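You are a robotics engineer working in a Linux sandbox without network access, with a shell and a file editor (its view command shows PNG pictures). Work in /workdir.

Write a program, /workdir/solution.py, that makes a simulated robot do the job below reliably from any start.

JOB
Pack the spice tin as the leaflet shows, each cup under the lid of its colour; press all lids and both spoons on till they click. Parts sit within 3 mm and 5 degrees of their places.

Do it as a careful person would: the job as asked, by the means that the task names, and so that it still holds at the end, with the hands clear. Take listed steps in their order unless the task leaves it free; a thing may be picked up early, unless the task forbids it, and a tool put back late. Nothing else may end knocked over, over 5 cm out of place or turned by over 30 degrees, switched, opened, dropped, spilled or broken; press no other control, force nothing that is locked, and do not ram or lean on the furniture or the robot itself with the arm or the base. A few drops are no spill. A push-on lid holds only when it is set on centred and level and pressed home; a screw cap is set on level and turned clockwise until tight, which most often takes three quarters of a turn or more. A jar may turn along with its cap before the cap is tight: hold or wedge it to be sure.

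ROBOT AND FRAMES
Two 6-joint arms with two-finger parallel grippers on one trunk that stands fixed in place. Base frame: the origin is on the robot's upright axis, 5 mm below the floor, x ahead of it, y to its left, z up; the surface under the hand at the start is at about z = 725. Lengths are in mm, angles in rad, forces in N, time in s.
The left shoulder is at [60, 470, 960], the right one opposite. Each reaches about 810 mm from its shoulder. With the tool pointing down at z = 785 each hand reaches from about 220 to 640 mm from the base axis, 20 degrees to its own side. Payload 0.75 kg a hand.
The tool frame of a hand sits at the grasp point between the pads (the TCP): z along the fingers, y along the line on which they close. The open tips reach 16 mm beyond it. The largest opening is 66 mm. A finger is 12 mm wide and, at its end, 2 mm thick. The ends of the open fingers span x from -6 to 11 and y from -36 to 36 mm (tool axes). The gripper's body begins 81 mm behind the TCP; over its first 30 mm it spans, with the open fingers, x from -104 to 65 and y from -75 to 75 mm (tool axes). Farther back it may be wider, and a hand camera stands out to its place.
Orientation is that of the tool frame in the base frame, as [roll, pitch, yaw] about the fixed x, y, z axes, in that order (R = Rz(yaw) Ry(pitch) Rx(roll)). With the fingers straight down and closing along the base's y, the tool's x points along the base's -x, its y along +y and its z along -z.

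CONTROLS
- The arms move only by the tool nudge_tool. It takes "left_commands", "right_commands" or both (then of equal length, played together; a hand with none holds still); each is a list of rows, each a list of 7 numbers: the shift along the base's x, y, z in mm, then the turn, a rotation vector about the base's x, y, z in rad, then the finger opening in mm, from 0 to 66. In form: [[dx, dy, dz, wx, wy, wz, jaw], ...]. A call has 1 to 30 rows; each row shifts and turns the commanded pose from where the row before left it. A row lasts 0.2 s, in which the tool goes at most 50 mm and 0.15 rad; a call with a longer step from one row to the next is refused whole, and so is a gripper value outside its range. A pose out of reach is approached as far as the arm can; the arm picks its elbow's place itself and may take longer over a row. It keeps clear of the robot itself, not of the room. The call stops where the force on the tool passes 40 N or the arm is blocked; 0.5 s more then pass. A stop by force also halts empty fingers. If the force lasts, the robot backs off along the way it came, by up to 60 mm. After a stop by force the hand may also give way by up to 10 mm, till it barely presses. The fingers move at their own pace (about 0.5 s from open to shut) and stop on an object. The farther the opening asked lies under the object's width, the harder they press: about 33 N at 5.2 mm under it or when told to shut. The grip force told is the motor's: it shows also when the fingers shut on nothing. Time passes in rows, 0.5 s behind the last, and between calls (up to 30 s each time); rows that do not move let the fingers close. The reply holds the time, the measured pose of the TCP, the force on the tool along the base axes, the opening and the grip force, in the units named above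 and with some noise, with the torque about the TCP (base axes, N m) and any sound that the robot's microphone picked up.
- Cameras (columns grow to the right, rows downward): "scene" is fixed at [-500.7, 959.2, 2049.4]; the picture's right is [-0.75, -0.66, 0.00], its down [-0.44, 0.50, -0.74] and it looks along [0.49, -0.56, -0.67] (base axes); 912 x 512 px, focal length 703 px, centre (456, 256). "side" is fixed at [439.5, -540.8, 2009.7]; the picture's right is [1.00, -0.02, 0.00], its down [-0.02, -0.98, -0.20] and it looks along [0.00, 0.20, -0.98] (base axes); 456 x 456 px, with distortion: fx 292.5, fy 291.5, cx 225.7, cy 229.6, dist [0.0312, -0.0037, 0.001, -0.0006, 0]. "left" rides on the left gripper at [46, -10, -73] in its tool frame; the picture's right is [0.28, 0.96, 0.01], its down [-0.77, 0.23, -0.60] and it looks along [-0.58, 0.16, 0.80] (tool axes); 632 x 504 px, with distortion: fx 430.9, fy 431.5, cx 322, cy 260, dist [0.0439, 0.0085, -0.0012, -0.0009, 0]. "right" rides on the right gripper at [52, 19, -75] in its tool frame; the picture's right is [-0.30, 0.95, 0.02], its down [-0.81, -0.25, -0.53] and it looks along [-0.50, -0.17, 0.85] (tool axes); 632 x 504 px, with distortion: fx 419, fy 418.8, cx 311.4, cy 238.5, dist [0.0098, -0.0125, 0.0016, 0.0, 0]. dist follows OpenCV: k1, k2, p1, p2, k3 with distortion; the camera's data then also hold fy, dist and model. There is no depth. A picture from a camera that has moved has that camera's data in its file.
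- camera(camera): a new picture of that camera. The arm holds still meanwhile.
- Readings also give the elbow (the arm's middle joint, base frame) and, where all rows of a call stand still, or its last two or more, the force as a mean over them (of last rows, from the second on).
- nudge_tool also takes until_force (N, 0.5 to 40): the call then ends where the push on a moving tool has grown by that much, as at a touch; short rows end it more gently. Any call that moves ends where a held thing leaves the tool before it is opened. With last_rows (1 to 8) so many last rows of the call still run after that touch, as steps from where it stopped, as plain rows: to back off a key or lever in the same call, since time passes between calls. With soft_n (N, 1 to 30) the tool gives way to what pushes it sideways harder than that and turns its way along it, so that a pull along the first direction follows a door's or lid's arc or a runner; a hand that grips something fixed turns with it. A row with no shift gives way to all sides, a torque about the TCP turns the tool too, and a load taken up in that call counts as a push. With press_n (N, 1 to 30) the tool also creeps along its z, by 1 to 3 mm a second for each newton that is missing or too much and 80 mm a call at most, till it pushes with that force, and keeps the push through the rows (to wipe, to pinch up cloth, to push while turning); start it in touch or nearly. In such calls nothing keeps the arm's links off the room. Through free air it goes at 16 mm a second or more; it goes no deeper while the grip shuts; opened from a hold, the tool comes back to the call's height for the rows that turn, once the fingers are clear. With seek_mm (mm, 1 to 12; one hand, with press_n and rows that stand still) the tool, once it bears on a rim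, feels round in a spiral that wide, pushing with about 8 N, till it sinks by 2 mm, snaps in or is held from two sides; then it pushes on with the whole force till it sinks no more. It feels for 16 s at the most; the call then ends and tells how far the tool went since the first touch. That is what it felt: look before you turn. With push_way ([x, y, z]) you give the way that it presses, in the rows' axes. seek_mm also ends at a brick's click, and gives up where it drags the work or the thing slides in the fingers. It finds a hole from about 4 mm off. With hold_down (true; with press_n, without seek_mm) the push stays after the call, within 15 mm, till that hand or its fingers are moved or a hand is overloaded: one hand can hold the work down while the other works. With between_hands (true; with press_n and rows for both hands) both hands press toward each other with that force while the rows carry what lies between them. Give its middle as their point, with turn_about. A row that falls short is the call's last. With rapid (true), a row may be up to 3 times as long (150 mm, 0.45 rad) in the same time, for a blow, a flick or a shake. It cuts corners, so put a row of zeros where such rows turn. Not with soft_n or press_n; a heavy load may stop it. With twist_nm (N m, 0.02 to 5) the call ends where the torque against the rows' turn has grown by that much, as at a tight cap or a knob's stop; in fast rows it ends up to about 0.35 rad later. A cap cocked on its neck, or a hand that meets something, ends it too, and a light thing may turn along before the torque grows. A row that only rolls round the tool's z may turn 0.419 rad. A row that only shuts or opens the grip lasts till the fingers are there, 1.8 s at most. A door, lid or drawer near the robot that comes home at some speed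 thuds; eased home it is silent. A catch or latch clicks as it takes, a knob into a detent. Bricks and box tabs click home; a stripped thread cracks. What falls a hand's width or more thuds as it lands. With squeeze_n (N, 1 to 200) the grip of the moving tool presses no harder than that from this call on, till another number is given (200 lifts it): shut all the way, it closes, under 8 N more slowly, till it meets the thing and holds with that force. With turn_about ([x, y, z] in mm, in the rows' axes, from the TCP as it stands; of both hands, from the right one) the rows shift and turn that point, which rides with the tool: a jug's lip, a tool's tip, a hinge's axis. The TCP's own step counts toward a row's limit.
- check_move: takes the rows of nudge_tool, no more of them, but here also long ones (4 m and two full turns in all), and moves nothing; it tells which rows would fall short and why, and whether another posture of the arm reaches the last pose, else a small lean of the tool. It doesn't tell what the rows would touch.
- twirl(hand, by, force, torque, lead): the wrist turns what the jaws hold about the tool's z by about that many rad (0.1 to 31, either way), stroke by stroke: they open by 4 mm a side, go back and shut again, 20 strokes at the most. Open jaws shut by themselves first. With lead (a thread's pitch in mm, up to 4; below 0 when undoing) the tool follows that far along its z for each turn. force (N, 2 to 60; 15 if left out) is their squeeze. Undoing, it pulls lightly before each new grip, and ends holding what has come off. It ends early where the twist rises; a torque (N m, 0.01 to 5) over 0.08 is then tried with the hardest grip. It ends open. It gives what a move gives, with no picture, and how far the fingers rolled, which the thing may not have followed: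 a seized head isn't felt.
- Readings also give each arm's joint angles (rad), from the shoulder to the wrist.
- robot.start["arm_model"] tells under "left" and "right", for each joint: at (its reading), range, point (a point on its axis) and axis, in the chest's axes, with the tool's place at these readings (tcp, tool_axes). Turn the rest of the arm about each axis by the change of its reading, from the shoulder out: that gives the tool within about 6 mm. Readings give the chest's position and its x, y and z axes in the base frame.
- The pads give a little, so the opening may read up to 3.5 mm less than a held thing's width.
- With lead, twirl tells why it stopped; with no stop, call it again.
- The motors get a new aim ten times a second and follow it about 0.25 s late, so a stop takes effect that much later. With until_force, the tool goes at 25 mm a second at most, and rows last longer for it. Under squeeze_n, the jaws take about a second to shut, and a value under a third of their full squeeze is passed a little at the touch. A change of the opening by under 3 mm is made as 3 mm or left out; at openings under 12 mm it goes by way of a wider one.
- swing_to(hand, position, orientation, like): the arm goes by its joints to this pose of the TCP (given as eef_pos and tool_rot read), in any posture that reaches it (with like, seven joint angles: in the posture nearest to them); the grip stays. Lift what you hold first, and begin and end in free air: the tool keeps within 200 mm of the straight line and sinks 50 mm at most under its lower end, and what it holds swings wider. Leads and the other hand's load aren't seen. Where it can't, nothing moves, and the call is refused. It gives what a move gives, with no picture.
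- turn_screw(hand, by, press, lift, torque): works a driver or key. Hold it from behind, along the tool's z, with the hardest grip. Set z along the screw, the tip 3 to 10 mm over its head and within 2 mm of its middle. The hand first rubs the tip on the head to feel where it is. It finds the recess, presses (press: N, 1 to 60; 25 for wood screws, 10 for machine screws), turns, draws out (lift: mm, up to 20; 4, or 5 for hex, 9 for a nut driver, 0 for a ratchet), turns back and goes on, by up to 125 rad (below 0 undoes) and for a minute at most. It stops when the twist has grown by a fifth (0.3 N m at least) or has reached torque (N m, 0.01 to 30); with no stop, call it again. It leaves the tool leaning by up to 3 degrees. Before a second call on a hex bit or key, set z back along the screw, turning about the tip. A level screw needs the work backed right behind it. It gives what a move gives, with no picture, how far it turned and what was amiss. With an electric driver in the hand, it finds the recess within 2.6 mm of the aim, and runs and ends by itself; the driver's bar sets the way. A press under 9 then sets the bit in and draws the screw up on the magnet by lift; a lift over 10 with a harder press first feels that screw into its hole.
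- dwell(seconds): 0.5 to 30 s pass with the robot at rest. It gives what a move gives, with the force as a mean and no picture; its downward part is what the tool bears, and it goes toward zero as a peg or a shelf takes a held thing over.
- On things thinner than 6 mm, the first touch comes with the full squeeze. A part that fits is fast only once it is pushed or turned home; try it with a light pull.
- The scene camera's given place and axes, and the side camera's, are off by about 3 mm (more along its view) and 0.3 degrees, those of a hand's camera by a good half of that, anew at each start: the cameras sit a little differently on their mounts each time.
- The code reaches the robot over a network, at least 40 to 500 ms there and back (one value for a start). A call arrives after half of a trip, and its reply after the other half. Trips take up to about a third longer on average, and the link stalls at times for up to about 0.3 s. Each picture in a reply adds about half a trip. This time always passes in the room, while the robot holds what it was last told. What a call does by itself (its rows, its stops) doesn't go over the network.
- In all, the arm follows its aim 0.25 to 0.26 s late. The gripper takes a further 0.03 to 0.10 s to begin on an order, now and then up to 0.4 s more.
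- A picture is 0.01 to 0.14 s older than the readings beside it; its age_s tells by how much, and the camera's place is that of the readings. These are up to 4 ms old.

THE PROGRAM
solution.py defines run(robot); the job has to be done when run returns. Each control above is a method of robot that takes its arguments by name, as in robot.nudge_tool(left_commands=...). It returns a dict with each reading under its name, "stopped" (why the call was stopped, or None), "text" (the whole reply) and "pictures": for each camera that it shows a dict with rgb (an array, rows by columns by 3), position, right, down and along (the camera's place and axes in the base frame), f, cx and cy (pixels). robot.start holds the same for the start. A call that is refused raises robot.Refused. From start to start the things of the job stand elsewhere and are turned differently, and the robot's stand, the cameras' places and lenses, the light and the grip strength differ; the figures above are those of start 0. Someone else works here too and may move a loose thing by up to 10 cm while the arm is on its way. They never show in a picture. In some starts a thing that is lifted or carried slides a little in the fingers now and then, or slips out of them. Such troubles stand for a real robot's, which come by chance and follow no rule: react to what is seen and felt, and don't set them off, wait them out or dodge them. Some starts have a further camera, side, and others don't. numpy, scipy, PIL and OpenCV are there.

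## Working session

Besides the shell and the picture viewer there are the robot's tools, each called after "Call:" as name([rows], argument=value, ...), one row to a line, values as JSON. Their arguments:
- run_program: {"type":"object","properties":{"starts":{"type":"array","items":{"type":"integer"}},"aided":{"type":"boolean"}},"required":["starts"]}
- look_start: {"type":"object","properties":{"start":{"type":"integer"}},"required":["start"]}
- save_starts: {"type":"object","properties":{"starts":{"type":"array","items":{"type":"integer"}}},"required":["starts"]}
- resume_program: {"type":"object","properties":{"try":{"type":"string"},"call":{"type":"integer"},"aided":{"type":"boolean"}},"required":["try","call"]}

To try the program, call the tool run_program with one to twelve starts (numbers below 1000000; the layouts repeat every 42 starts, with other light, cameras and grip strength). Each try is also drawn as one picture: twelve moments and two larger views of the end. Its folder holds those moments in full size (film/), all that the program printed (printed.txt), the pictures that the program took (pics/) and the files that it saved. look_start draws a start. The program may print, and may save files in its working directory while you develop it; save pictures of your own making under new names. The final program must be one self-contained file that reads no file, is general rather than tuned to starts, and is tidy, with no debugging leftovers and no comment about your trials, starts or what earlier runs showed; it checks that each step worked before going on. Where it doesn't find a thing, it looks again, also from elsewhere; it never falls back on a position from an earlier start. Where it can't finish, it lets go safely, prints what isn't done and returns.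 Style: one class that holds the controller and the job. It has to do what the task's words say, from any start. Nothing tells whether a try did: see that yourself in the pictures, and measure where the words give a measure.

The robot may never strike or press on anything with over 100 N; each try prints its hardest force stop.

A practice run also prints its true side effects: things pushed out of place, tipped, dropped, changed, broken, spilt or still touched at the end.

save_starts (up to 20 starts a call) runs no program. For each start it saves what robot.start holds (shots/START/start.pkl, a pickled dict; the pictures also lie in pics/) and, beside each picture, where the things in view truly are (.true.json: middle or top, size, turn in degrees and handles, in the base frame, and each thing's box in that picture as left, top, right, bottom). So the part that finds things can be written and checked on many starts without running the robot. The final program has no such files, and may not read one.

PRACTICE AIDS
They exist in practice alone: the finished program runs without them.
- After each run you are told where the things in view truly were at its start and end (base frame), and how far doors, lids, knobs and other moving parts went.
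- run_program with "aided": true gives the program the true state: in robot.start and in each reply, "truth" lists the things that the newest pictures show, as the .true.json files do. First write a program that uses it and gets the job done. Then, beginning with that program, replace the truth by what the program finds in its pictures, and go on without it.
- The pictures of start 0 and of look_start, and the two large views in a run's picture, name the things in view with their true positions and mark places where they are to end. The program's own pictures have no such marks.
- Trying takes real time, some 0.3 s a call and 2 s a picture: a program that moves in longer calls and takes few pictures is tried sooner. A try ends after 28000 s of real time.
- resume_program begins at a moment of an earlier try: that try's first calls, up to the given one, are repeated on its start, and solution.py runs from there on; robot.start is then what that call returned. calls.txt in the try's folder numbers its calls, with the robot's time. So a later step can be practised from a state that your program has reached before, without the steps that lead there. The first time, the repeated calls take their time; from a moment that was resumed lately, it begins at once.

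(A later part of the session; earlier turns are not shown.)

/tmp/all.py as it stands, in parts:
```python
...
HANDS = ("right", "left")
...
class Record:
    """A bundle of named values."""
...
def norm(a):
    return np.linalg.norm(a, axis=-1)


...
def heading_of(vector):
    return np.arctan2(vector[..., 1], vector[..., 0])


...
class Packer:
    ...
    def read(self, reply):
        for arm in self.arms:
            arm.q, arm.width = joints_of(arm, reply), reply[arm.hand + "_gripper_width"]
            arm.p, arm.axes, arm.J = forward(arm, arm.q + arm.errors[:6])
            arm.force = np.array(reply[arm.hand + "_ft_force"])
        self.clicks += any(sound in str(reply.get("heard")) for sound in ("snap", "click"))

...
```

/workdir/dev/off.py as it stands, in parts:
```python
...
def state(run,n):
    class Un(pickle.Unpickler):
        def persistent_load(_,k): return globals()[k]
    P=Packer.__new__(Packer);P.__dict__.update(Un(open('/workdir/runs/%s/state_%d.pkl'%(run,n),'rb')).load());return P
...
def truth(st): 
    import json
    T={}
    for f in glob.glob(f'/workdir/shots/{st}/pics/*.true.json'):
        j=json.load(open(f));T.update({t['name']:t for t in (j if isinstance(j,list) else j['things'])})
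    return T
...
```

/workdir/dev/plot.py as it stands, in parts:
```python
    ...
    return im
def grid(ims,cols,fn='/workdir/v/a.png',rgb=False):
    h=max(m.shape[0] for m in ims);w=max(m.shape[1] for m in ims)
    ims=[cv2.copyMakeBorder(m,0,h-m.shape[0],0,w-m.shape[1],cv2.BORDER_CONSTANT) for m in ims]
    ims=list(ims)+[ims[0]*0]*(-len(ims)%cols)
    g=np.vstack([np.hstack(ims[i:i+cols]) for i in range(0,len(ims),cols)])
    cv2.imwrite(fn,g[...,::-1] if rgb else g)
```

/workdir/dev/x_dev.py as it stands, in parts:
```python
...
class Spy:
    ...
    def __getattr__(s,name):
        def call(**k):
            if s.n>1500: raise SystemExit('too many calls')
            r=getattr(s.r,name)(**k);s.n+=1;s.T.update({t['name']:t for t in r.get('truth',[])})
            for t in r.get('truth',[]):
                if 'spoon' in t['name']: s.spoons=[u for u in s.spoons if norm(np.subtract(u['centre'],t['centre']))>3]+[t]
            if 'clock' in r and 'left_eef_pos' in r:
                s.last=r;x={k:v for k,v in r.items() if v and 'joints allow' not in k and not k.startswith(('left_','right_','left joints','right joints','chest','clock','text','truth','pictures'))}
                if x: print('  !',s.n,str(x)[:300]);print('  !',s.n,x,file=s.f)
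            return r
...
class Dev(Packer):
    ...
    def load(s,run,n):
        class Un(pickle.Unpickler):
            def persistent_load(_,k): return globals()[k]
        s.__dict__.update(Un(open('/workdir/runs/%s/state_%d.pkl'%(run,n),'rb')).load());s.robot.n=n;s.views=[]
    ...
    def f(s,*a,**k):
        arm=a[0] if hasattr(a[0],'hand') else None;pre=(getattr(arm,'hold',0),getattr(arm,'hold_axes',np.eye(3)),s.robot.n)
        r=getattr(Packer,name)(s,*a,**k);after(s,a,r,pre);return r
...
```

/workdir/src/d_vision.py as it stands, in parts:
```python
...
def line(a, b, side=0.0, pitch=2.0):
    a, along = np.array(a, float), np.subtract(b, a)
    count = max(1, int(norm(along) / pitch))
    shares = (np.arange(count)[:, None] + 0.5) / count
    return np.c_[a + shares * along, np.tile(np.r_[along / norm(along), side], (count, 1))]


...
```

Call:
run_program(starts=[23,24,9,12,28,19,38,8,10,25,36,11], aided=true)

```text
start 23: the program ran to its end; ended at 151 s after 73 calls; force stops 1, the hardest at 40 N; side effects: none; picture: runs/029_start23/film.png
truly, at the start (base frame, mm): round spice tin middle [551.0, -38.0, 754.0], turned -115.0 degrees; salt cup middle [557.0, -320.0, 747.0], turned 60.0 degrees; turmeric cup middle [414.0, -298.0, 747.0], turned -161.0 degrees; mustard cup middle [577.0, -244.0, 747.0], turned 125.0 degrees; chilli cup middle [508.0, -268.0, 747.0], turned 131.0 degrees; cardamom cup middle [496.0, -184.0, 747.0], turned 64.0 degrees; masala cup middle [490.0, -351.0, 747.0], turned 47.0 degrees; cumin cup middle [448.0, -229.0, 747.0], turned 114.0 degrees; white cup lid middle [503.0, 351.0, 739.0], turned -61.0 degrees; yellow cup lid middle [546.0, 400.0, 739.0], turned -54.0 degrees; black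 cup lid middle [470.0, 406.0, 739.0], turned -116.0 degrees; red cup lid middle [585.0, 333.0, 739.0], turned 138.0 degrees; green cup lid middle [500.0, 465.0, 739.0], turned 79.0 degrees; orange cup lid middle [579.0, 465.0, 739.0], turned 76.0 degrees; brown cup lid middle [611.0, 394.0, 739.0], turned 126.0 degrees; glass tin lid middle [568.0, 199.0, 747.0], turned 145.0 degrees
truly, at the end (base frame, mm): round spice tin middle [551.0, -38.0, 754.0], turned -115.0 degrees; salt cup middle [557.0, -320.0, 747.0], turned 60.0 degrees; turmeric cup middle [414.0, -298.0, 747.0], turned -161.0 degrees; mustard cup middle [577.0, -244.0, 747.0], turned 125.0 degrees; chilli cup middle [508.0, -268.0, 747.0], turned 131.0 degrees; cardamom cup middle [496.0, -184.0, 747.0], turned 64.0 degrees; masala cup middle [490.0, -351.0, 747.0], turned 47.0 degrees; cumin cup middle [448.0, -229.0, 747.0], turned 114.0 degrees; white cup lid middle [503.0, 351.0, 739.0], turned -61.0 degrees; yellow cup lid middle [546.0, 400.0, 739.0], turned -54.0 degrees; black cup lid middle [470.0, 406.0, 739.0], turned -116.0 degrees; red cup lid middle [585.0, 333.0, 739.0], turned 138.0 degrees; green cup lid middle [500.0, 465.0, 739.0], turned 79.0 degrees; orange cup lid middle [579.0, 465.0, 739.0], turned 76.0 degrees; brown cup lid middle [611.0, 394.0, 739.0], turned 126.0 degrees; glass tin lid middle [568.0, 199.0, 747.0], turned 145.0 degrees
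  ! 40 {'stopped': 'stopped in row 3 (left hand): the force on the tool passed its limit at 40 N (the readings are from after the stop); the commanded pose is now the measured one', 'stops so far': '1, the hardest at 40 N', 'stopped in row 3 (left hand)': 'the force on the tool passed its limit at 40 N (th
  ! 41 {'stops so far': '1, the hardest at 40 N'}
  ! 43 {'stops so far': '1, the hardest at 40 N'}
  ! 45 {'stops so far': '1, the hardest at 40 N'}
  ! 47 {'stops so far': '1, the hardest at 40 N'}
  ! 49 {'stops so far': '1, the hardest at 40 N'}
  ! 51 {'stops so far': '1, the hardest at 40 N'}
  ! 53 {'stops so far': '1, the hardest at 40 N'}
  ! 55 {'stops so far': '1, the hardest at 40 N'}
  ! 57 {'stops so far': '1, the hardest at 40 N'}
  ! 58 {'stops so far': '1, the hardest at 40 N'}
  ! 60 {'stops so far': '1, the hardest at 40 N'}
  ! 62 {'stops so far': '1, the hardest at 40 N'}
  ! 64 {'stops so far': '1, the hardest at 40 N'}
  ! 66 {'stops so far': '1, the hardest at 40 N'}
  ! 68 {'stops so far': '1, the hardest at 40 N'}
  ! 70 {'stops so far': '1, the hardest at 40 N'}
  ! 72 {'stops so far': '1, the hardest at 40 N'}
== saved 73 survey t 150.8
size 0.952 cpu 63 max err [7.4 2.4 1.4] 15 spoons [5.7 6.8 5.7 6.5] [-1 -1]

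start 24: the program ran to its end; ended at 145 s after 66 calls; force stops 0; side effects: none; picture: runs/029_start24/film.png
truly, at the start (base frame, mm): round spice tin middle [583.0, -83.0, 747.0], turned -75.0 degrees; salt cup middle [439.0, -353.0, 740.0], turned 172.0 degrees; turmeric cup middle [477.0, -247.0, 740.0], turned 134.0 degrees; mustard cup middle [545.0, -232.0, 740.0], turned -101.0 degrees; chilli cup middle [515.0, -384.0, 740.0], turned -73.0 degrees; cardamom cup middle [585.0, -347.0, 740.0], turned 23.0 degrees; masala cup middle [619.0, -257.0, 740.0], turned -109.0 degrees; cumin cup middle [514.0, -320.0, 740.0], turned -3.0 degrees; white cup lid middle [642.0, 414.0, 732.0], turned -99.0 degrees; yellow cup lid middle [535.0, 369.0, 732.0], turned 144.0 degrees; black cup lid middle [628.0, 285.0, 732.0], turned -96.0 degrees; red cup lid middle [597.0, 342.0, 732.0], turned 59.0 degrees; green cup lid middle [580.0, 420.0, 732.0], turned 62.0 degrees; orange cup lid middle [554.0, 290.0, 732.0], turned -90.0 degrees; brown cup lid middle [672.0, 354.0, 732.0], turned -100.0 degrees; glass tin lid middle [585.0, 159.0, 740.0], turned 50.0 degrees
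truly, at the end (base frame, mm): round spice tin middle [583.0, -83.0, 747.0], turned -75.0 degrees; salt cup middle [439.0, -353.0, 740.0], turned 172.0 degrees; turmeric cup middle [477.0, -247.0, 740.0], turned 134.0 degrees; mustard cup middle [545.0, -232.0, 740.0], turned -101.0 degrees; chilli cup middle [515.0, -384.0, 740.0], turned -73.0 degrees; cardamom cup middle [585.0, -347.0, 740.0], turned 23.0 degrees; masala cup middle [619.0, -257.0, 740.0], turned -109.0 degrees; cumin cup middle [514.0, -320.0, 740.0], turned -3.0 degrees; white cup lid middle [642.0, 414.0, 732.0], turned -99.0 degrees; yellow cup lid middle [535.0, 369.0, 732.0], turned 144.0 degrees; black cup lid middle [628.0, 285.0, 732.0], turned -96.0 degrees; red cup lid middle [597.0, 342.0, 732.0], turned 59.0 degrees; green cup lid middle [580.0, 420.0, 732.0], turned 62.0 degrees; orange cup lid middle [554.0, 290.0, 732.0], turned -90.0 degrees; brown cup lid middle [672.0, 354.0, 732.0], turned -100.0 degrees; glass tin lid middle [585.0, 159.0, 740.0], turned 50.0 degrees
== saved 66 survey t 144.4
size 0.931 cpu 63 max err [5.9 1.8 1.1] 15 spoons [5.8 7.5 5.8 7.8] [-1 -1]

start 9: the program ran to its end; ended at 148 s after 66 calls; force stops 0; side effects: none; picture: runs/029_start9/film.png
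truly, at the start (base frame, mm): round spice tin middle [514.0, -19.0, 755.0], turned -76.0 degrees; salt cup middle [541.0, -260.0, 748.0], turned -131.0 degrees; turmeric cup middle [497.0, -309.0, 748.0], turned -149.0 degrees; mustard cup middle [616.0, -260.0, 748.0], turned 47.0 degrees; chilli cup middle [470.0, -238.0, 748.0], turned 136.0 degrees; cardamom cup middle [585.0, -328.0, 748.0], turned -97.0 degrees; masala cup middle [596.0, -192.0, 748.0], turned 152.0 degrees; cumin cup middle [526.0, -176.0, 748.0], turned -78.0 degrees; white cup lid middle [541.0, 458.0, 740.0], turned 101.0 degrees; yellow cup lid middle [447.0, 350.0, 740.0], turned 31.0 degrees; black cup lid middle [471.0, 434.0, 740.0], turned 150.0 degrees; red cup lid middle [487.0, 492.0, 740.0], turned -45.0 degrees; green cup lid middle [424.0, 490.0, 740.0], turned -80.0 degrees; orange cup lid middle [413.0, 408.0, 740.0], turned -26.0 degrees; brown cup lid middle [524.0, 384.0, 740.0], turned 147.0 degrees; glass tin lid middle [539.0, 232.0, 748.0], turned 92.0 degrees
truly, at the end (base frame, mm): round spice tin middle [514.0, -19.0, 755.0], turned -76.0 degrees; salt cup middle [541.0, -260.0, 748.0], turned -131.0 degrees; turmeric cup middle [497.0, -309.0, 748.0], turned -149.0 degrees; mustard cup middle [616.0, -260.0, 748.0], turned 47.0 degrees; chilli cup middle [470.0, -238.0, 748.0], turned 136.0 degrees; cardamom cup middle [585.0, -328.0, 748.0], turned -97.0 degrees; masala cup middle [596.0, -192.0, 748.0], turned 152.0 degrees; cumin cup middle [526.0, -176.0, 748.0], turned -78.0 degrees; white cup lid middle [541.0, 458.0, 740.0], turned 101.0 degrees; yellow cup lid middle [447.0, 350.0, 740.0], turned 31.0 degrees; black cup lid middle [471.0, 434.0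, 740.0], turned 150.0 degrees; red cup lid middle [487.0, 492.0, 740.0], turned -45.0 degrees; green cup lid middle [424.0, 490.0, 740.0], turned -80.0 degrees; orange cup lid middle [413.0, 408.0, 740.0], turned -26.0 degrees; brown cup lid middle [524.0, 384.0, 740.0], turned 147.0 degrees; glass tin lid middle [539.0, 232.0, 748.0], turned 92.0 degrees
== saved 66 survey t 148.0
size 0.971 cpu 72 max err [0.7 0.8 0.9] 15 spoons [6.  7.3 5.8 7.2] [-1 -1]

start 12: the program ran to its end; ended at 150 s after 66 calls; force stops 0; side effects: none; picture: runs/029_start12/film.png
truly, at the start (base frame, mm): round spice tin middle [523.0, -34.0, 753.0], turned -90.0 degrees; salt cup middle [398.0, -236.0, 745.0], turned -36.0 degrees; turmeric cup middle [475.0, -344.0, 745.0], turned 84.0 degrees; mustard cup middle [493.0, -270.0, 745.0], turned -137.0 degrees; chilli cup middle [550.0, -322.0, 745.0], turned 16.0 degrees; cardamom cup middle [397.0, -328.0, 745.0], turned 65.0 degrees; masala cup middle [562.0, -248.0, 745.0], turned 51.0 degrees; cumin cup middle [474.0, -204.0, 745.0], turned -9.0 degrees; white cup lid middle [584.0, 472.0, 737.0], turned -44.0 degrees; yellow cup lid middle [570.0, 345.0, 737.0], turned 10.0 degrees; black cup lid middle [619.0, 410.0, 737.0], turned -124.0 degrees; red cup lid middle [508.0, 491.0, 737.0], turned -155.0 degrees; green cup lid middle [543.0, 421.0, 737.0], turned -60.0 degrees; orange cup lid middle [498.0, 361.0, 737.0], turned 164.0 degrees; brown cup lid middle [471.0, 425.0, 737.0], turned -48.0 degrees; glass tin lid middle [524.0, 191.0, 745.0], turned -33.0 degrees
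truly, at the end (base frame, mm): round spice tin middle [523.0, -34.0, 753.0], turned -90.0 degrees; salt cup middle [398.0, -236.0, 745.0], turned -36.0 degrees; turmeric cup middle [475.0, -344.0, 745.0], turned 84.0 degrees; mustard cup middle [493.0, -270.0, 745.0], turned -137.0 degrees; chilli cup middle [550.0, -322.0, 745.0], turned 16.0 degrees; cardamom cup middle [397.0, -328.0, 745.0], turned 65.0 degrees; masala cup middle [562.0, -248.0, 745.0], turned 51.0 degrees; cumin cup middle [474.0, -204.0, 745.0], turned -9.0 degrees; white cup lid middle [584.0, 472.0, 737.0], turned -44.0 degrees; yellow cup lid middle [570.0, 345.0, 737.0], turned 10.0 degrees; black cup lid middle [619.0, 410.0, 737.0], turned -124.0 degrees; red cup lid middle [508.0, 491.0, 737.0], turned -155.0 degrees; green cup lid middle [543.0, 421.0, 737.0], turned -60.0 degrees; orange cup lid middle [498.0, 361.0, 737.0], turned 164.0 degrees; brown cup lid middle [471.0, 425.0, 737.0], turned -48.0 degrees; glass tin lid middle [524.0, 191.0, 745.0], turned -33.0 degrees
== saved 66 survey t 149.9
size 1.054 cpu 74 max err [4.5 1.1 1.4] 15 spoons [5.5 7.6 5.4 7.1] [-1 -1]

start 28: the program ran to its end; ended at 164 s after 66 calls; force stops 0; side effects: none; picture: runs/029_start28/film.png
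truly, at the start (base frame, mm): round spice tin middle [487.0, -20.0, 740.0], turned 38.0 degrees; salt cup middle [512.0, -232.0, 733.0], turned -66.0 degrees; turmeric cup middle [628.0, -199.0, 733.0], turned -35.0 degrees; mustard cup middle [563.0, -187.0, 733.0], turned 92.0 degrees; chilli cup middle [662.0, -269.0, 733.0], turned 56.0 degrees; cardamom cup middle [614.0, -327.0, 733.0], turned 90.0 degrees; masala cup middle [585.0, -255.0, 733.0], turned 43.0 degrees; cumin cup middle [535.0, -329.0, 733.0], turned 70.0 degrees; white cup lid middle [514.0, 425.0, 724.0], turned 68.0 degrees; yellow cup lid middle [386.0, 320.0, 724.0], turned 146.0 degrees; black cup lid middle [363.0, 406.0, 724.0], turned 180.0 degrees; red cup lid middle [397.0, 479.0, 724.0], turned -96.0 degrees; green cup lid middle [471.0, 480.0, 724.0], turned -76.0 degrees; orange cup lid middle [435.0, 414.0, 724.0], turned 67.0 degrees; brown cup lid middle [483.0, 365.0, 724.0], turned 180.0 degrees; glass tin lid middle [488.0, 223.0, 733.0], turned 59.0 degrees
truly, at the end (base frame, mm): round spice tin middle [487.0, -20.0, 740.0], turned 38.0 degrees; salt cup middle [512.0, -232.0, 733.0], turned -66.0 degrees; turmeric cup middle [628.0, -199.0, 733.0], turned -35.0 degrees; mustard cup middle [563.0, -187.0, 733.0], turned 92.0 degrees; chilli cup middle [662.0, -269.0, 733.0], turned 56.0 degrees; cardamom cup middle [614.0, -327.0, 733.0], turned 90.0 degrees; masala cup middle [585.0, -255.0, 733.0], turned 43.0 degrees; cumin cup middle [535.0, -329.0, 733.0], turned 70.0 degrees; white cup lid middle [514.0, 425.0, 724.0], turned 68.0 degrees; yellow cup lid middle [386.0, 320.0, 724.0], turned 146.0 degrees; black cup lid middle [363.0, 406.0, 724.0], turned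 180.0 degrees; red cup lid middle [397.0, 479.0, 724.0], turned -96.0 degrees; green cup lid middle [471.0, 480.0, 724.0], turned -76.0 degrees; orange cup lid middle [435.0, 414.0, 724.0], turned 67.0 degrees; brown cup lid middle [483.0, 365.0, 724.0], turned 180.0 degrees; glass tin lid middle [488.0, 223.0, 733.0], turned 59.0 degrees
== saved 66 survey t 163.3
size 1.028 cpu 63 max err [4.  1.8 1. ] 15 spoons [6.  7.9 5.8 7.3] [-1 -1]

start 19: the program ran to its end; ended at 147 s after 66 calls; force stops 0; side effects: none; picture: runs/029_start19/film.png
truly, at the start (base frame, mm): round spice tin middle [481.0, -20.0, 743.0], turned -82.0 degrees; salt cup middle [635.0, -303.0, 736.0], turned -81.0 degrees; turmeric cup middle [572.0, -261.0, 736.0], turned 98.0 degrees; mustard cup middle [554.0, -346.0, 736.0], turned -146.0 degrees; chilli cup middle [507.0, -222.0, 736.0], turned 176.0 degrees; cardamom cup middle [621.0, -213.0, 736.0], turned -174.0 degrees; masala cup middle [576.0, -160.0, 736.0], turned -49.0 degrees; cumin cup middle [505.0, -292.0, 736.0], turned -43.0 degrees; white cup lid middle [407.0, 360.0, 727.0], turned 1.0 degrees; yellow cup lid middle [354.0, 410.0, 727.0], turned -76.0 degrees; black cup lid middle [506.0, 438.0, 727.0], turned -31.0 degrees; red cup lid middle [375.0, 480.0, 727.0], turned 7.0 degrees; green cup lid middle [456.0, 493.0, 727.0], turned -130.0 degrees; orange cup lid middle [475.0, 364.0, 727.0], turned 13.0 degrees; brown cup lid middle [427.0, 421.0, 727.0], turned -179.0 degrees; glass tin lid middle [488.0, 204.0, 736.0], turned -161.0 degrees
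truly, at the end (base frame, mm): round spice tin middle [481.0, -20.0, 743.0], turned -82.0 degrees; salt cup middle [635.0, -303.0, 736.0], turned -81.0 degrees; turmeric cup middle [572.0, -261.0, 736.0], turned 98.0 degrees; mustard cup middle [554.0, -346.0, 736.0], turned -146.0 degrees; chilli cup middle [507.0, -222.0, 736.0], turned 176.0 degrees; cardamom cup middle [621.0, -213.0, 736.0], turned -174.0 degrees; masala cup middle [576.0, -160.0, 736.0], turned -49.0 degrees; cumin cup middle [505.0, -292.0, 736.0], turned -43.0 degrees; white cup lid middle [407.0, 360.0, 727.0], turned 1.0 degrees; yellow cup lid middle [354.0, 410.0, 727.0], turned -76.0 degrees; black cup lid middle [506.0, 438.0, 727.0], turned -31.0 degrees; red cup lid middle [375.0, 480.0, 727.0], turned 7.0 degrees; green cup lid middle [456.0, 493.0, 727.0], turned -130.0 degrees; orange cup lid middle [475.0, 364.0, 727.0], turned 13.0 degrees; brown cup lid middle [427.0, 421.0, 727.0], turned -179.0 degrees; glass tin lid middle [488.0, 204.0, 736.0], turned -161.0 degrees
== saved 66 survey t 147.1
size 1.033 cpu 68 max err [3.  1.4 1.4] 15 spoons [6.  7.7 5.9 8.1] [-1 -1]

start 38: the program ran to its end; ended at 140 s after 66 calls; force stops 0; side effects: none; picture: runs/029_start38/film.png
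truly, at the start (base frame, mm): round spice tin middle [466.0, 6.0, 754.0], turned -90.0 degrees; salt cup middle [390.0, -320.0, 747.0], turned 112.0 degrees; turmeric cup middle [466.0, -317.0, 747.0], turned 15.0 degrees; mustard cup middle [551.0, -319.0, 747.0], turned 57.0 degrees; chilli cup middle [552.0, -217.0, 747.0], turned 25.0 degrees; cardamom cup middle [486.0, -178.0, 747.0], turned 11.0 degrees; masala cup middle [412.0, -212.0, 747.0], turned 160.0 degrees; cumin cup middle [491.0, -260.0, 747.0], turned 63.0 degrees; white cup lid middle [557.0, 462.0, 739.0], turned 88.0 degrees; yellow cup lid middle [512.0, 420.0, 739.0], turned 163.0 degrees; black cup lid middle [458.0, 360.0, 739.0], turned 127.0 degrees; red cup lid middle [587.0, 336.0, 739.0], turned -52.0 degrees; green cup lid middle [449.0, 429.0, 739.0], turned 64.0 degrees; orange cup lid middle [499.0, 481.0, 739.0], turned -170.0 degrees; brown cup lid middle [585.0, 398.0, 739.0], turned 91.0 degrees; glass tin lid middle [517.0, 234.0, 747.0], turned -72.0 degrees
truly, at the end (base frame, mm): round spice tin middle [466.0, 6.0, 754.0], turned -90.0 degrees; salt cup middle [390.0, -320.0, 747.0], turned 112.0 degrees; turmeric cup middle [466.0, -317.0, 747.0], turned 15.0 degrees; mustard cup middle [551.0, -319.0, 747.0], turned 57.0 degrees; chilli cup middle [552.0, -217.0, 747.0], turned 25.0 degrees; cardamom cup middle [486.0, -178.0, 747.0], turned 11.0 degrees; masala cup middle [412.0, -212.0, 747.0], turned 160.0 degrees; cumin cup middle [491.0, -260.0, 747.0], turned 63.0 degrees; white cup lid middle [557.0, 462.0, 739.0], turned 88.0 degrees; yellow cup lid middle [512.0, 420.0, 739.0], turned 163.0 degrees; black cup lid middle [458.0, 360.0, 739.0], turned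 127.0 degrees; red cup lid middle [587.0, 336.0, 739.0], turned -52.0 degrees; green cup lid middle [449.0, 429.0, 739.0], turned 64.0 degrees; orange cup lid middle [499.0, 481.0, 739.0], turned -170.0 degrees; brown cup lid middle [585.0, 398.0, 739.0], turned 91.0 degrees; glass tin lid middle [517.0, 234.0, 747.0], turned -72.0 degrees
== saved 66 survey t 139.6
size 0.941 cpu 70 max err [4.  2.2 2.3] 15 spoons [6.  7.5 6.  7.7] [-1 -1]

start 8: the program ran to its end; ended at 146 s after 66 calls; force stops 0; side effects: none; picture: runs/029_start8/film.png
truly, at the start (base frame, mm): round spice tin middle [505.0, -58.0, 746.0], turned -86.0 degrees; salt cup middle [491.0, -238.0, 740.0], turned -83.0 degrees; turmeric cup middle [557.0, -385.0, 740.0], turned 15.0 degrees; mustard cup middle [476.0, -325.0, 740.0], turned -84.0 degrees; chilli cup middle [615.0, -330.0, 740.0], turned 42.0 degrees; cardamom cup middle [619.0, -265.0, 740.0], turned -153.0 degrees; masala cup middle [562.0, -212.0, 740.0], turned 174.0 degrees; cumin cup middle [552.0, -281.0, 740.0], turned -5.0 degrees; white cup lid middle [491.0, 318.0, 731.0], turned -45.0 degrees; yellow cup lid middle [514.0, 384.0, 731.0], turned -84.0 degrees; black cup lid middle [568.0, 322.0, 731.0], turned -91.0 degrees; red cup lid middle [451.0, 371.0, 731.0], turned 10.0 degrees; green cup lid middle [593.0, 381.0, 731.0], turned 87.0 degrees; orange cup lid middle [533.0, 453.0, 731.0], turned -102.0 degrees; brown cup lid middle [452.0, 439.0, 731.0], turned -141.0 degrees; glass tin lid middle [559.0, 182.0, 739.0], turned 25.0 degrees
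truly, at the end (base frame, mm): round spice tin middle [505.0, -58.0, 746.0], turned -86.0 degrees; salt cup middle [491.0, -238.0, 740.0], turned -83.0 degrees; turmeric cup middle [557.0, -385.0, 740.0], turned 15.0 degrees; mustard cup middle [476.0, -325.0, 740.0], turned -84.0 degrees; chilli cup middle [615.0, -330.0, 740.0], turned 42.0 degrees; cardamom cup middle [619.0, -265.0, 740.0], turned -153.0 degrees; masala cup middle [562.0, -212.0, 740.0], turned 174.0 degrees; cumin cup middle [552.0, -281.0, 740.0], turned -5.0 degrees; white cup lid middle [491.0, 318.0, 731.0], turned -45.0 degrees; yellow cup lid middle [514.0, 384.0, 731.0], turned -84.0 degrees; black cup lid middle [568.0, 322.0, 731.0], turned -91.0 degrees; red cup lid middle [451.0, 371.0, 731.0], turned 10.0 degrees; green cup lid middle [593.0, 381.0, 731.0], turned 87.0 degrees; orange cup lid middle [533.0, 453.0, 731.0], turned -102.0 degrees; brown cup lid middle [452.0, 439.0, 731.0], turned -141.0 degrees; glass tin lid middle [559.0, 182.0, 739.0], turned 25.0 degrees
== saved 66 survey t 145.9
size 0.949 cpu 57 max err [10.4  3.   2. ] 15 spoons [5.9 7.9 5.9 8.2] [-1 -1]

start 10: the program ran to its end; ended at 151 s after 66 calls; force stops 0; side effects: none; picture: runs/029_start10/film.png
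truly, at the start (base frame, mm): round spice tin middle [505.0, 59.0, 741.0], turned -108.0 degrees; salt cup middle [512.0, -107.0, 734.0], turned 173.0 degrees; turmeric cup middle [447.0, -213.0, 734.0], turned 117.0 degrees; mustard cup middle [597.0, -203.0, 734.0], turned -14.0 degrees; chilli cup middle [539.0, -247.0, 734.0], turned -166.0 degrees; cardamom cup middle [538.0, -164.0, 734.0], turned 69.0 degrees; masala cup middle [604.0, -136.0, 734.0], turned 46.0 degrees; cumin cup middle [450.0, -146.0, 734.0], turned 60.0 degrees; white cup lid middle [493.0, 446.0, 726.0], turned 19.0 degrees; yellow cup lid middle [444.0, 511.0, 726.0], turned 140.0 degrees; black cup lid middle [593.0, 505.0, 726.0], turned 115.0 degrees; red cup lid middle [523.0, 496.0, 726.0], turned 155.0 degrees; green cup lid middle [564.0, 423.0, 726.0], turned 36.0 degrees; orange cup lid middle [488.0, 557.0, 726.0], turned -168.0 degrees; brown cup lid middle [552.0, 547.0, 726.0], turned -124.0 degrees; glass tin lid middle [536.0, 291.0, 734.0], turned -144.0 degrees
truly, at the end (base frame, mm): round spice tin middle [505.0, 59.0, 741.0], turned -108.0 degrees; salt cup middle [512.0, -107.0, 734.0], turned 173.0 degrees; turmeric cup middle [447.0, -213.0, 734.0], turned 117.0 degrees; mustard cup middle [597.0, -203.0, 734.0], turned -14.0 degrees; chilli cup middle [539.0, -247.0, 734.0], turned -166.0 degrees; cardamom cup middle [538.0, -164.0, 734.0], turned 69.0 degrees; masala cup middle [604.0, -136.0, 734.0], turned 46.0 degrees; cumin cup middle [450.0, -146.0, 734.0], turned 60.0 degrees; white cup lid middle [493.0, 446.0, 726.0], turned 19.0 degrees; yellow cup lid middle [444.0, 511.0, 726.0], turned 140.0 degrees; black cup lid middle [593.0, 505.0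, 726.0], turned 115.0 degrees; red cup lid middle [523.0, 496.0, 726.0], turned 155.0 degrees; green cup lid middle [564.0, 423.0, 726.0], turned 36.0 degrees; orange cup lid middle [488.0, 557.0, 726.0], turned -168.0 degrees; brown cup lid middle [552.0, 547.0, 726.0], turned -124.0 degrees; glass tin lid middle [536.0, 291.0, 734.0], turned -144.0 degrees
== saved 66 survey t 150.6
size 0.941 cpu 62 max err [1.4 1.1 1.2] 15 spoons [6.  7.4 5.9 7.5] [-1 -1]

start 25: the program ran to its end; ended at 145 s after 66 calls; force stops 0; side effects: none; picture: runs/029_start25/film.png
truly, at the start (base frame, mm): round spice tin middle [585.0, -143.0, 748.0], turned -72.0 degrees; salt cup middle [527.0, -367.0, 741.0], turned 56.0 degrees; turmeric cup middle [656.0, -320.0, 741.0], turned 172.0 degrees; mustard cup middle [549.0, -443.0, 741.0], turned -47.0 degrees; chilli cup middle [674.0, -424.0, 741.0], turned -100.0 degrees; cardamom cup middle [607.0, -402.0, 741.0], turned -173.0 degrees; masala cup middle [582.0, -285.0, 741.0], turned -108.0 degrees; cumin cup middle [625.0, -473.0, 741.0], turned 127.0 degrees; white cup lid middle [345.0, 331.0, 732.0], turned -106.0 degrees; yellow cup lid middle [425.0, 224.0, 732.0], turned 87.0 degrees; black cup lid middle [380.0, 272.0, 732.0], turned -121.0 degrees; red cup lid middle [521.0, 301.0, 732.0], turned -141.0 degrees; green cup lid middle [457.0, 360.0, 732.0], turned 83.0 degrees; orange cup lid middle [444.0, 287.0, 732.0], turned -127.0 degrees; brown cup lid middle [493.0, 229.0, 732.0], turned -170.0 degrees; glass tin lid middle [514.0, 75.0, 741.0], turned -48.0 degrees
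truly, at the end (base frame, mm): round spice tin middle [585.0, -143.0, 748.0], turned -72.0 degrees; salt cup middle [527.0, -367.0, 741.0], turned 56.0 degrees; turmeric cup middle [656.0, -320.0, 741.0], turned 172.0 degrees; mustard cup middle [549.0, -443.0, 741.0], turned -47.0 degrees; chilli cup middle [674.0, -424.0, 741.0], turned -100.0 degrees; cardamom cup middle [607.0, -402.0, 741.0], turned -173.0 degrees; masala cup middle [582.0, -285.0, 741.0], turned -108.0 degrees; cumin cup middle [625.0, -473.0, 741.0], turned 127.0 degrees; white cup lid middle [345.0, 331.0, 732.0], turned -106.0 degrees; yellow cup lid middle [425.0, 224.0, 732.0], turned 87.0 degrees; black cup lid middle [380.0, 272.0, 732.0], turned -121.0 degrees; red cup lid middle [521.0, 301.0, 732.0], turned -141.0 degrees; green cup lid middle [457.0, 360.0, 732.0], turned 83.0 degrees; orange cup lid middle [444.0, 287.0, 732.0], turned -127.0 degrees; brown cup lid middle [493.0, 229.0, 732.0], turned -170.0 degrees; glass tin lid middle [514.0, 75.0, 741.0], turned -48.0 degrees
== saved 66 survey t 144.8
size 1.053 cpu 64 max err [1.5 1.2 1.5] 15 spoons [5.6 6.6 5.3 7. ] [-1 -1]

start 36: the program ran to its end; ended at 141 s after 66 calls; force stops 0; side effects: none; picture: runs/029_start36/film.png
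truly, at the start (base frame, mm): round spice tin middle [436.0, -239.0, 747.0], turned -98.0 degrees; salt cup middle [350.0, -383.0, 740.0], turned 158.0 degrees; turmeric cup middle [318.0, -577.0, 740.0], turned 144.0 degrees; mustard cup middle [272.0, -420.0, 740.0], turned 5.0 degrees; chilli cup middle [336.0, -476.0, 740.0], turned 15.0 degrees; cardamom cup middle [426.0, -534.0, 740.0], turned 51.0 degrees; masala cup middle [424.0, -461.0, 740.0], turned -26.0 degrees; cumin cup middle [265.0, -497.0, 740.0], turned 131.0 degrees; white cup lid middle [482.0, 145.0, 732.0], turned -46.0 degrees; yellow cup lid middle [450.0, 198.0, 732.0], turned 119.0 degrees; black cup lid middle [596.0, 162.0, 732.0], turned -96.0 degrees; red cup lid middle [513.0, 265.0, 732.0], turned -14.0 degrees; green cup lid middle [548.0, 111.0, 732.0], turned 80.0 degrees; orange cup lid middle [574.0, 238.0, 732.0], turned -31.0 degrees; brown cup lid middle [529.0, 186.0, 732.0], turned -3.0 degrees; glass tin lid middle [484.0, -9.0, 740.0], turned -143.0 degrees
truly, at the end (base frame, mm): round spice tin middle [436.0, -239.0, 747.0], turned -98.0 degrees; salt cup middle [350.0, -383.0, 740.0], turned 158.0 degrees; turmeric cup middle [318.0, -577.0, 740.0], turned 144.0 degrees; mustard cup middle [272.0, -420.0, 740.0], turned 5.0 degrees; chilli cup middle [336.0, -476.0, 740.0], turned 15.0 degrees; cardamom cup middle [426.0, -534.0, 740.0], turned 51.0 degrees; masala cup middle [424.0, -461.0, 740.0], turned -26.0 degrees; cumin cup middle [265.0, -497.0, 740.0], turned 131.0 degrees; white cup lid middle [482.0, 145.0, 732.0], turned -46.0 degrees; yellow cup lid middle [450.0, 198.0, 732.0], turned 119.0 degrees; black cup lid middle [596.0, 162.0, 732.0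], turned -96.0 degrees; red cup lid middle [513.0, 265.0, 732.0], turned -14.0 degrees; green cup lid middle [548.0, 111.0, 732.0], turned 80.0 degrees; orange cup lid middle [574.0, 238.0, 732.0], turned -31.0 degrees; brown cup lid middle [529.0, 186.0, 732.0], turned -3.0 degrees; glass tin lid middle [484.0, -9.0, 740.0], turned -143.0 degrees
== saved 66 survey t 140.9
size 1.004 cpu 62 max err [6.9 3.2 2.8] 15 spoons [6.  7.9 5.9 7.2] [-1 -1]

start 11: the program ran to its end; ended at 169 s after 66 calls; force stops 0; side effects: none; picture: runs/029_start11/film.png
truly, at the start (base frame, mm): round spice tin middle [294.0, -59.0, 755.0], turned 109.0 degrees; salt cup middle [499.0, -338.0, 747.0], turned 110.0 degrees; turmeric cup middle [341.0, -355.0, 747.0], turned -119.0 degrees; mustard cup middle [392.0, -217.0, 747.0], turned -127.0 degrees; chilli cup middle [339.0, -277.0, 747.0], turned -56.0 degrees; cardamom cup middle [426.0, -285.0, 747.0], turned 114.0 degrees; masala cup middle [477.0, -240.0, 747.0], turned 60.0 degrees; cumin cup middle [437.0, -370.0, 747.0], turned -138.0 degrees; white cup lid middle [292.0, 386.0, 739.0], turned 35.0 degrees; yellow cup lid middle [364.0, 394.0, 739.0], turned 96.0 degrees; black cup lid middle [333.0, 335.0, 739.0], turned -75.0 degrees; red cup lid middle [211.0, 378.0, 739.0], turned -145.0 degrees; green cup lid middle [242.0, 442.0, 739.0], turned -129.0 degrees; orange cup lid middle [315.0, 454.0, 739.0], turned 119.0 degrees; brown cup lid middle [272.0, 312.0, 739.0], turned 148.0 degrees; glass tin lid middle [340.0, 163.0, 747.0], turned -146.0 degrees
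truly, at the end (base frame, mm): round spice tin middle [294.0, -59.0, 755.0], turned 109.0 degrees; salt cup middle [499.0, -338.0, 747.0], turned 110.0 degrees; turmeric cup middle [341.0, -355.0, 747.0], turned -119.0 degrees; mustard cup middle [392.0, -217.0, 747.0], turned -127.0 degrees; chilli cup middle [339.0, -277.0, 747.0], turned -56.0 degrees; cardamom cup middle [426.0, -285.0, 747.0], turned 114.0 degrees; masala cup middle [477.0, -240.0, 747.0], turned 60.0 degrees; cumin cup middle [437.0, -370.0, 747.0], turned -138.0 degrees; white cup lid middle [292.0, 386.0, 739.0], turned 35.0 degrees; yellow cup lid middle [364.0, 394.0, 739.0], turned 96.0 degrees; black cup lid middle [333.0, 335.0, 739.0], turned -75.0 degrees; red cup lid middle [211.0, 378.0, 739.0], turned -145.0 degrees; green cup lid middle [242.0, 442.0, 739.0], turned -129.0 degrees; orange cup lid middle [315.0, 454.0, 739.0], turned 119.0 degrees; brown cup lid middle [272.0, 312.0, 739.0], turned 148.0 degrees; glass tin lid middle [340.0, 163.0, 747.0], turned -146.0 degrees
== saved 66 survey t 168.2
size 1.039 cpu 59 max err [1.6 2.3 0.8] 15 spoons [6.1 7.9 5.6 7.1] [-1 -1]
```

```bash
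cd /workdir; awk '$1>=34 && $1<=43' runs/029_start23/trace.txt | cut -c1-170; grep -m1 '! 40' runs/029_start23/trace.txt | cut -c1-900; sed -i "s/and 'joints allow' not in k/and 'joints allow' not in k and not k.startswith(('stops so','stopped in'))/" dev/x_dev.py; cat >> dev/off.py <<'E'
def surveyed(st):
    d=sorted(glob.glob(f'/workdir/runs/*_start{st}/views.pkl'))[-1].split('/')[-2]
    n=min(int(f.split('_')[-1][:-4]) for f in glob.glob(f'/workdir/runs/{d}/state_*.pkl'));return state(d,n)
def views_of(P,run):
    V,T,sp=pickle.load(open(f'/workdir/runs/{run}/views.pkl','rb'));W=[]
    for d in V:
        v=Record(**d);v.rgb=cv2.imdecode(v.rgb,-1).astype(np.float32);v.clear=cv2.imdecode(v.clear,-1);v.arm=P.arms[HANDS.index(v.hand)];W.append(v)
    return W,T
def chart(P,title='',k=.42):
    im=np.full((int(700*k),int(1300*k),3),255,np.uint8);u=lambda p:(int((650-p[1])*k),int((830-p[0])*k))
    for p in P.clutter.data: cv2.circle(im,u(p),1,(255,150,150) if p[2]<P.table+60 else (200,0,0),-1)
    for a in P.arms:
        for r in (560,650,700): cv2.circle(im,u(a.shoulder),int(r*k),(180,220,180),1)
    cv2.line(im,u((182,-650)),u((182,650)),(0,0,0))
    for t in P.trays: cv2.polylines(im,[np.array([u(t.at+t.axes[:,:2]@(t.kind.half*t.size*c)) for c in ([1,1],[1,-1],[-1,-1],[-1,1])])],True,(120,120,120))
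    for t in P.parts+[P.tin]:
        for x,r,_ in P.size*np.array(t.kind.solids): cv2.circle(im,u(t.at+x*t.axes[:,0]),int(r*k),(0,0,200),1)
    cv2.putText(im,title,(3,15),0,.5,(0,0,0));return im
def sheet(ims,cols):
    ims=ims+[np.full_like(ims[0],255)]*(-len(ims)%cols);cv2.imwrite('/workdir/v/a.png',np.vstack([np.hstack(ims[i:i+cols]) for i in range(0,len(ims),cols)])[...,::-1])
E
cat > /tmp/t.py <<'E'
exec(open('/workdir/dev/off.py').read())
ims=[]
for st in (23, 24, 9, 12, 28, 19, 38, 8, 10, 25, 36, 11):
    P=surveyed(st);ims.append(chart(P,'%d %s'%(st,np.round([norm((P.tin.at-a.shoulder)[:2]) for a in P.arms]))))
    print(st,truth(st)['round spice tin']['yaw'],[round(np.degrees(heading_of(t.axes[:,0]))) for t in P.trays])
sheet(ims,3)
print([truth(st)['round spice tin']['yaw'] for st in range(40)])
E
python /tmp/t.py
```

```text
34 86.2 l goal [389.4 146.1 951.1] miss [ 2.3 -2.   2.7] [-1.8 -3.1 -1.8] F [ 13.9 -13.4  -0.1] w 65.9 spare [ 0.1 -3.2 15.   1.8 -7.1 -0.2]
36 89.3 l goal [396.8  23.5 871.1] miss [ 0.2  1.8 -1.4] [ 8.9  1.5 -5.6] F [-10.3  15.1   2.6] w 65.9 spare [ 2.1 -1.7  3.6 -1.8 -6.9 10.9]
38 92.9 l goal [489.2  72.  911.1] miss [ 1.3  0.3 -0. ] [ 5.2  0.7 -1.4] F [-2.5  0.8  2. ] w 65.9 spare [  1.4 -13.2  24.9   3.1 -16.2   1. ]
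40 94.6 l goal [519.  130.3 891.1] miss [-26.7 -54.9  17.5] [  -49.6  -101.5 -2060.3] F [-26.9  23.7  -5.7] w 65.9 spare [ 0.  28.7  7.2  0.   0.   0. ]
41 98.4 l goal [325.4  52.5 951.1] miss [ 1.4 -3.2 10.3] [ -4.6 -18.4   1.4] F [  8.1 -15.6   0. ] w 65.9 spare [ -6.9   7.9  23.   17.7 -18.5 -10.6]
43 101.0 l goal [421.8  68.4 871.1] miss [-2.4  3.5 -0.2] [10.5 -2.5 10.6] F [-10.4  11.8   2.6] w 65.9 spare [ -6.7  13.2   1.9  32.7  -4.6 -34.6]
  ! 40 {'stopped': 'stopped in row 3 (left hand): the force on the tool passed its limit at 40 N (the readings are from after the stop); the commanded pose is now the measured one', 'stops so far': '1, the hardest at 40 N', 'stopped in row 3 (left hand)': 'the force on the tool passed its limit at 40 N (the readings are from after the stop); the commanded pose is now the measured one'}
23 -115.0 [-10, 1]
24 -75.0 [-14, -10]
9 -76.0 [10, 14]
12 -90.0 [-3, -9]
28 38.0 [17, 9]
19 -82.0 [1, 11]
38 -90.0 [-3, -7]
8 -86.0 [-6, 7]
10 -108.0 [3, 0]
25 -72.0 [11, 14]
36 -98.0 [-7, -18]
11 109.0 [6, 8]
[1.0, -87.0, -108.0, -97.0, -66.0, -93.0, 4.0, -95.0, -86.0, -76.0, -108.0, 109.0, -90.0, 95.0, -112.0, -85.0, 173.0, 0.0, -98.0, -82.0, -109.0, -83.0, -101.0, -115.0, -75.0, -72.0, -93.0, -175.0, 38.0, -93.0, -73.0, 83.0, -19.0, -163.0, 5.0, 167.0, -98.0, -170.0, -90.0, 93.0]
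```

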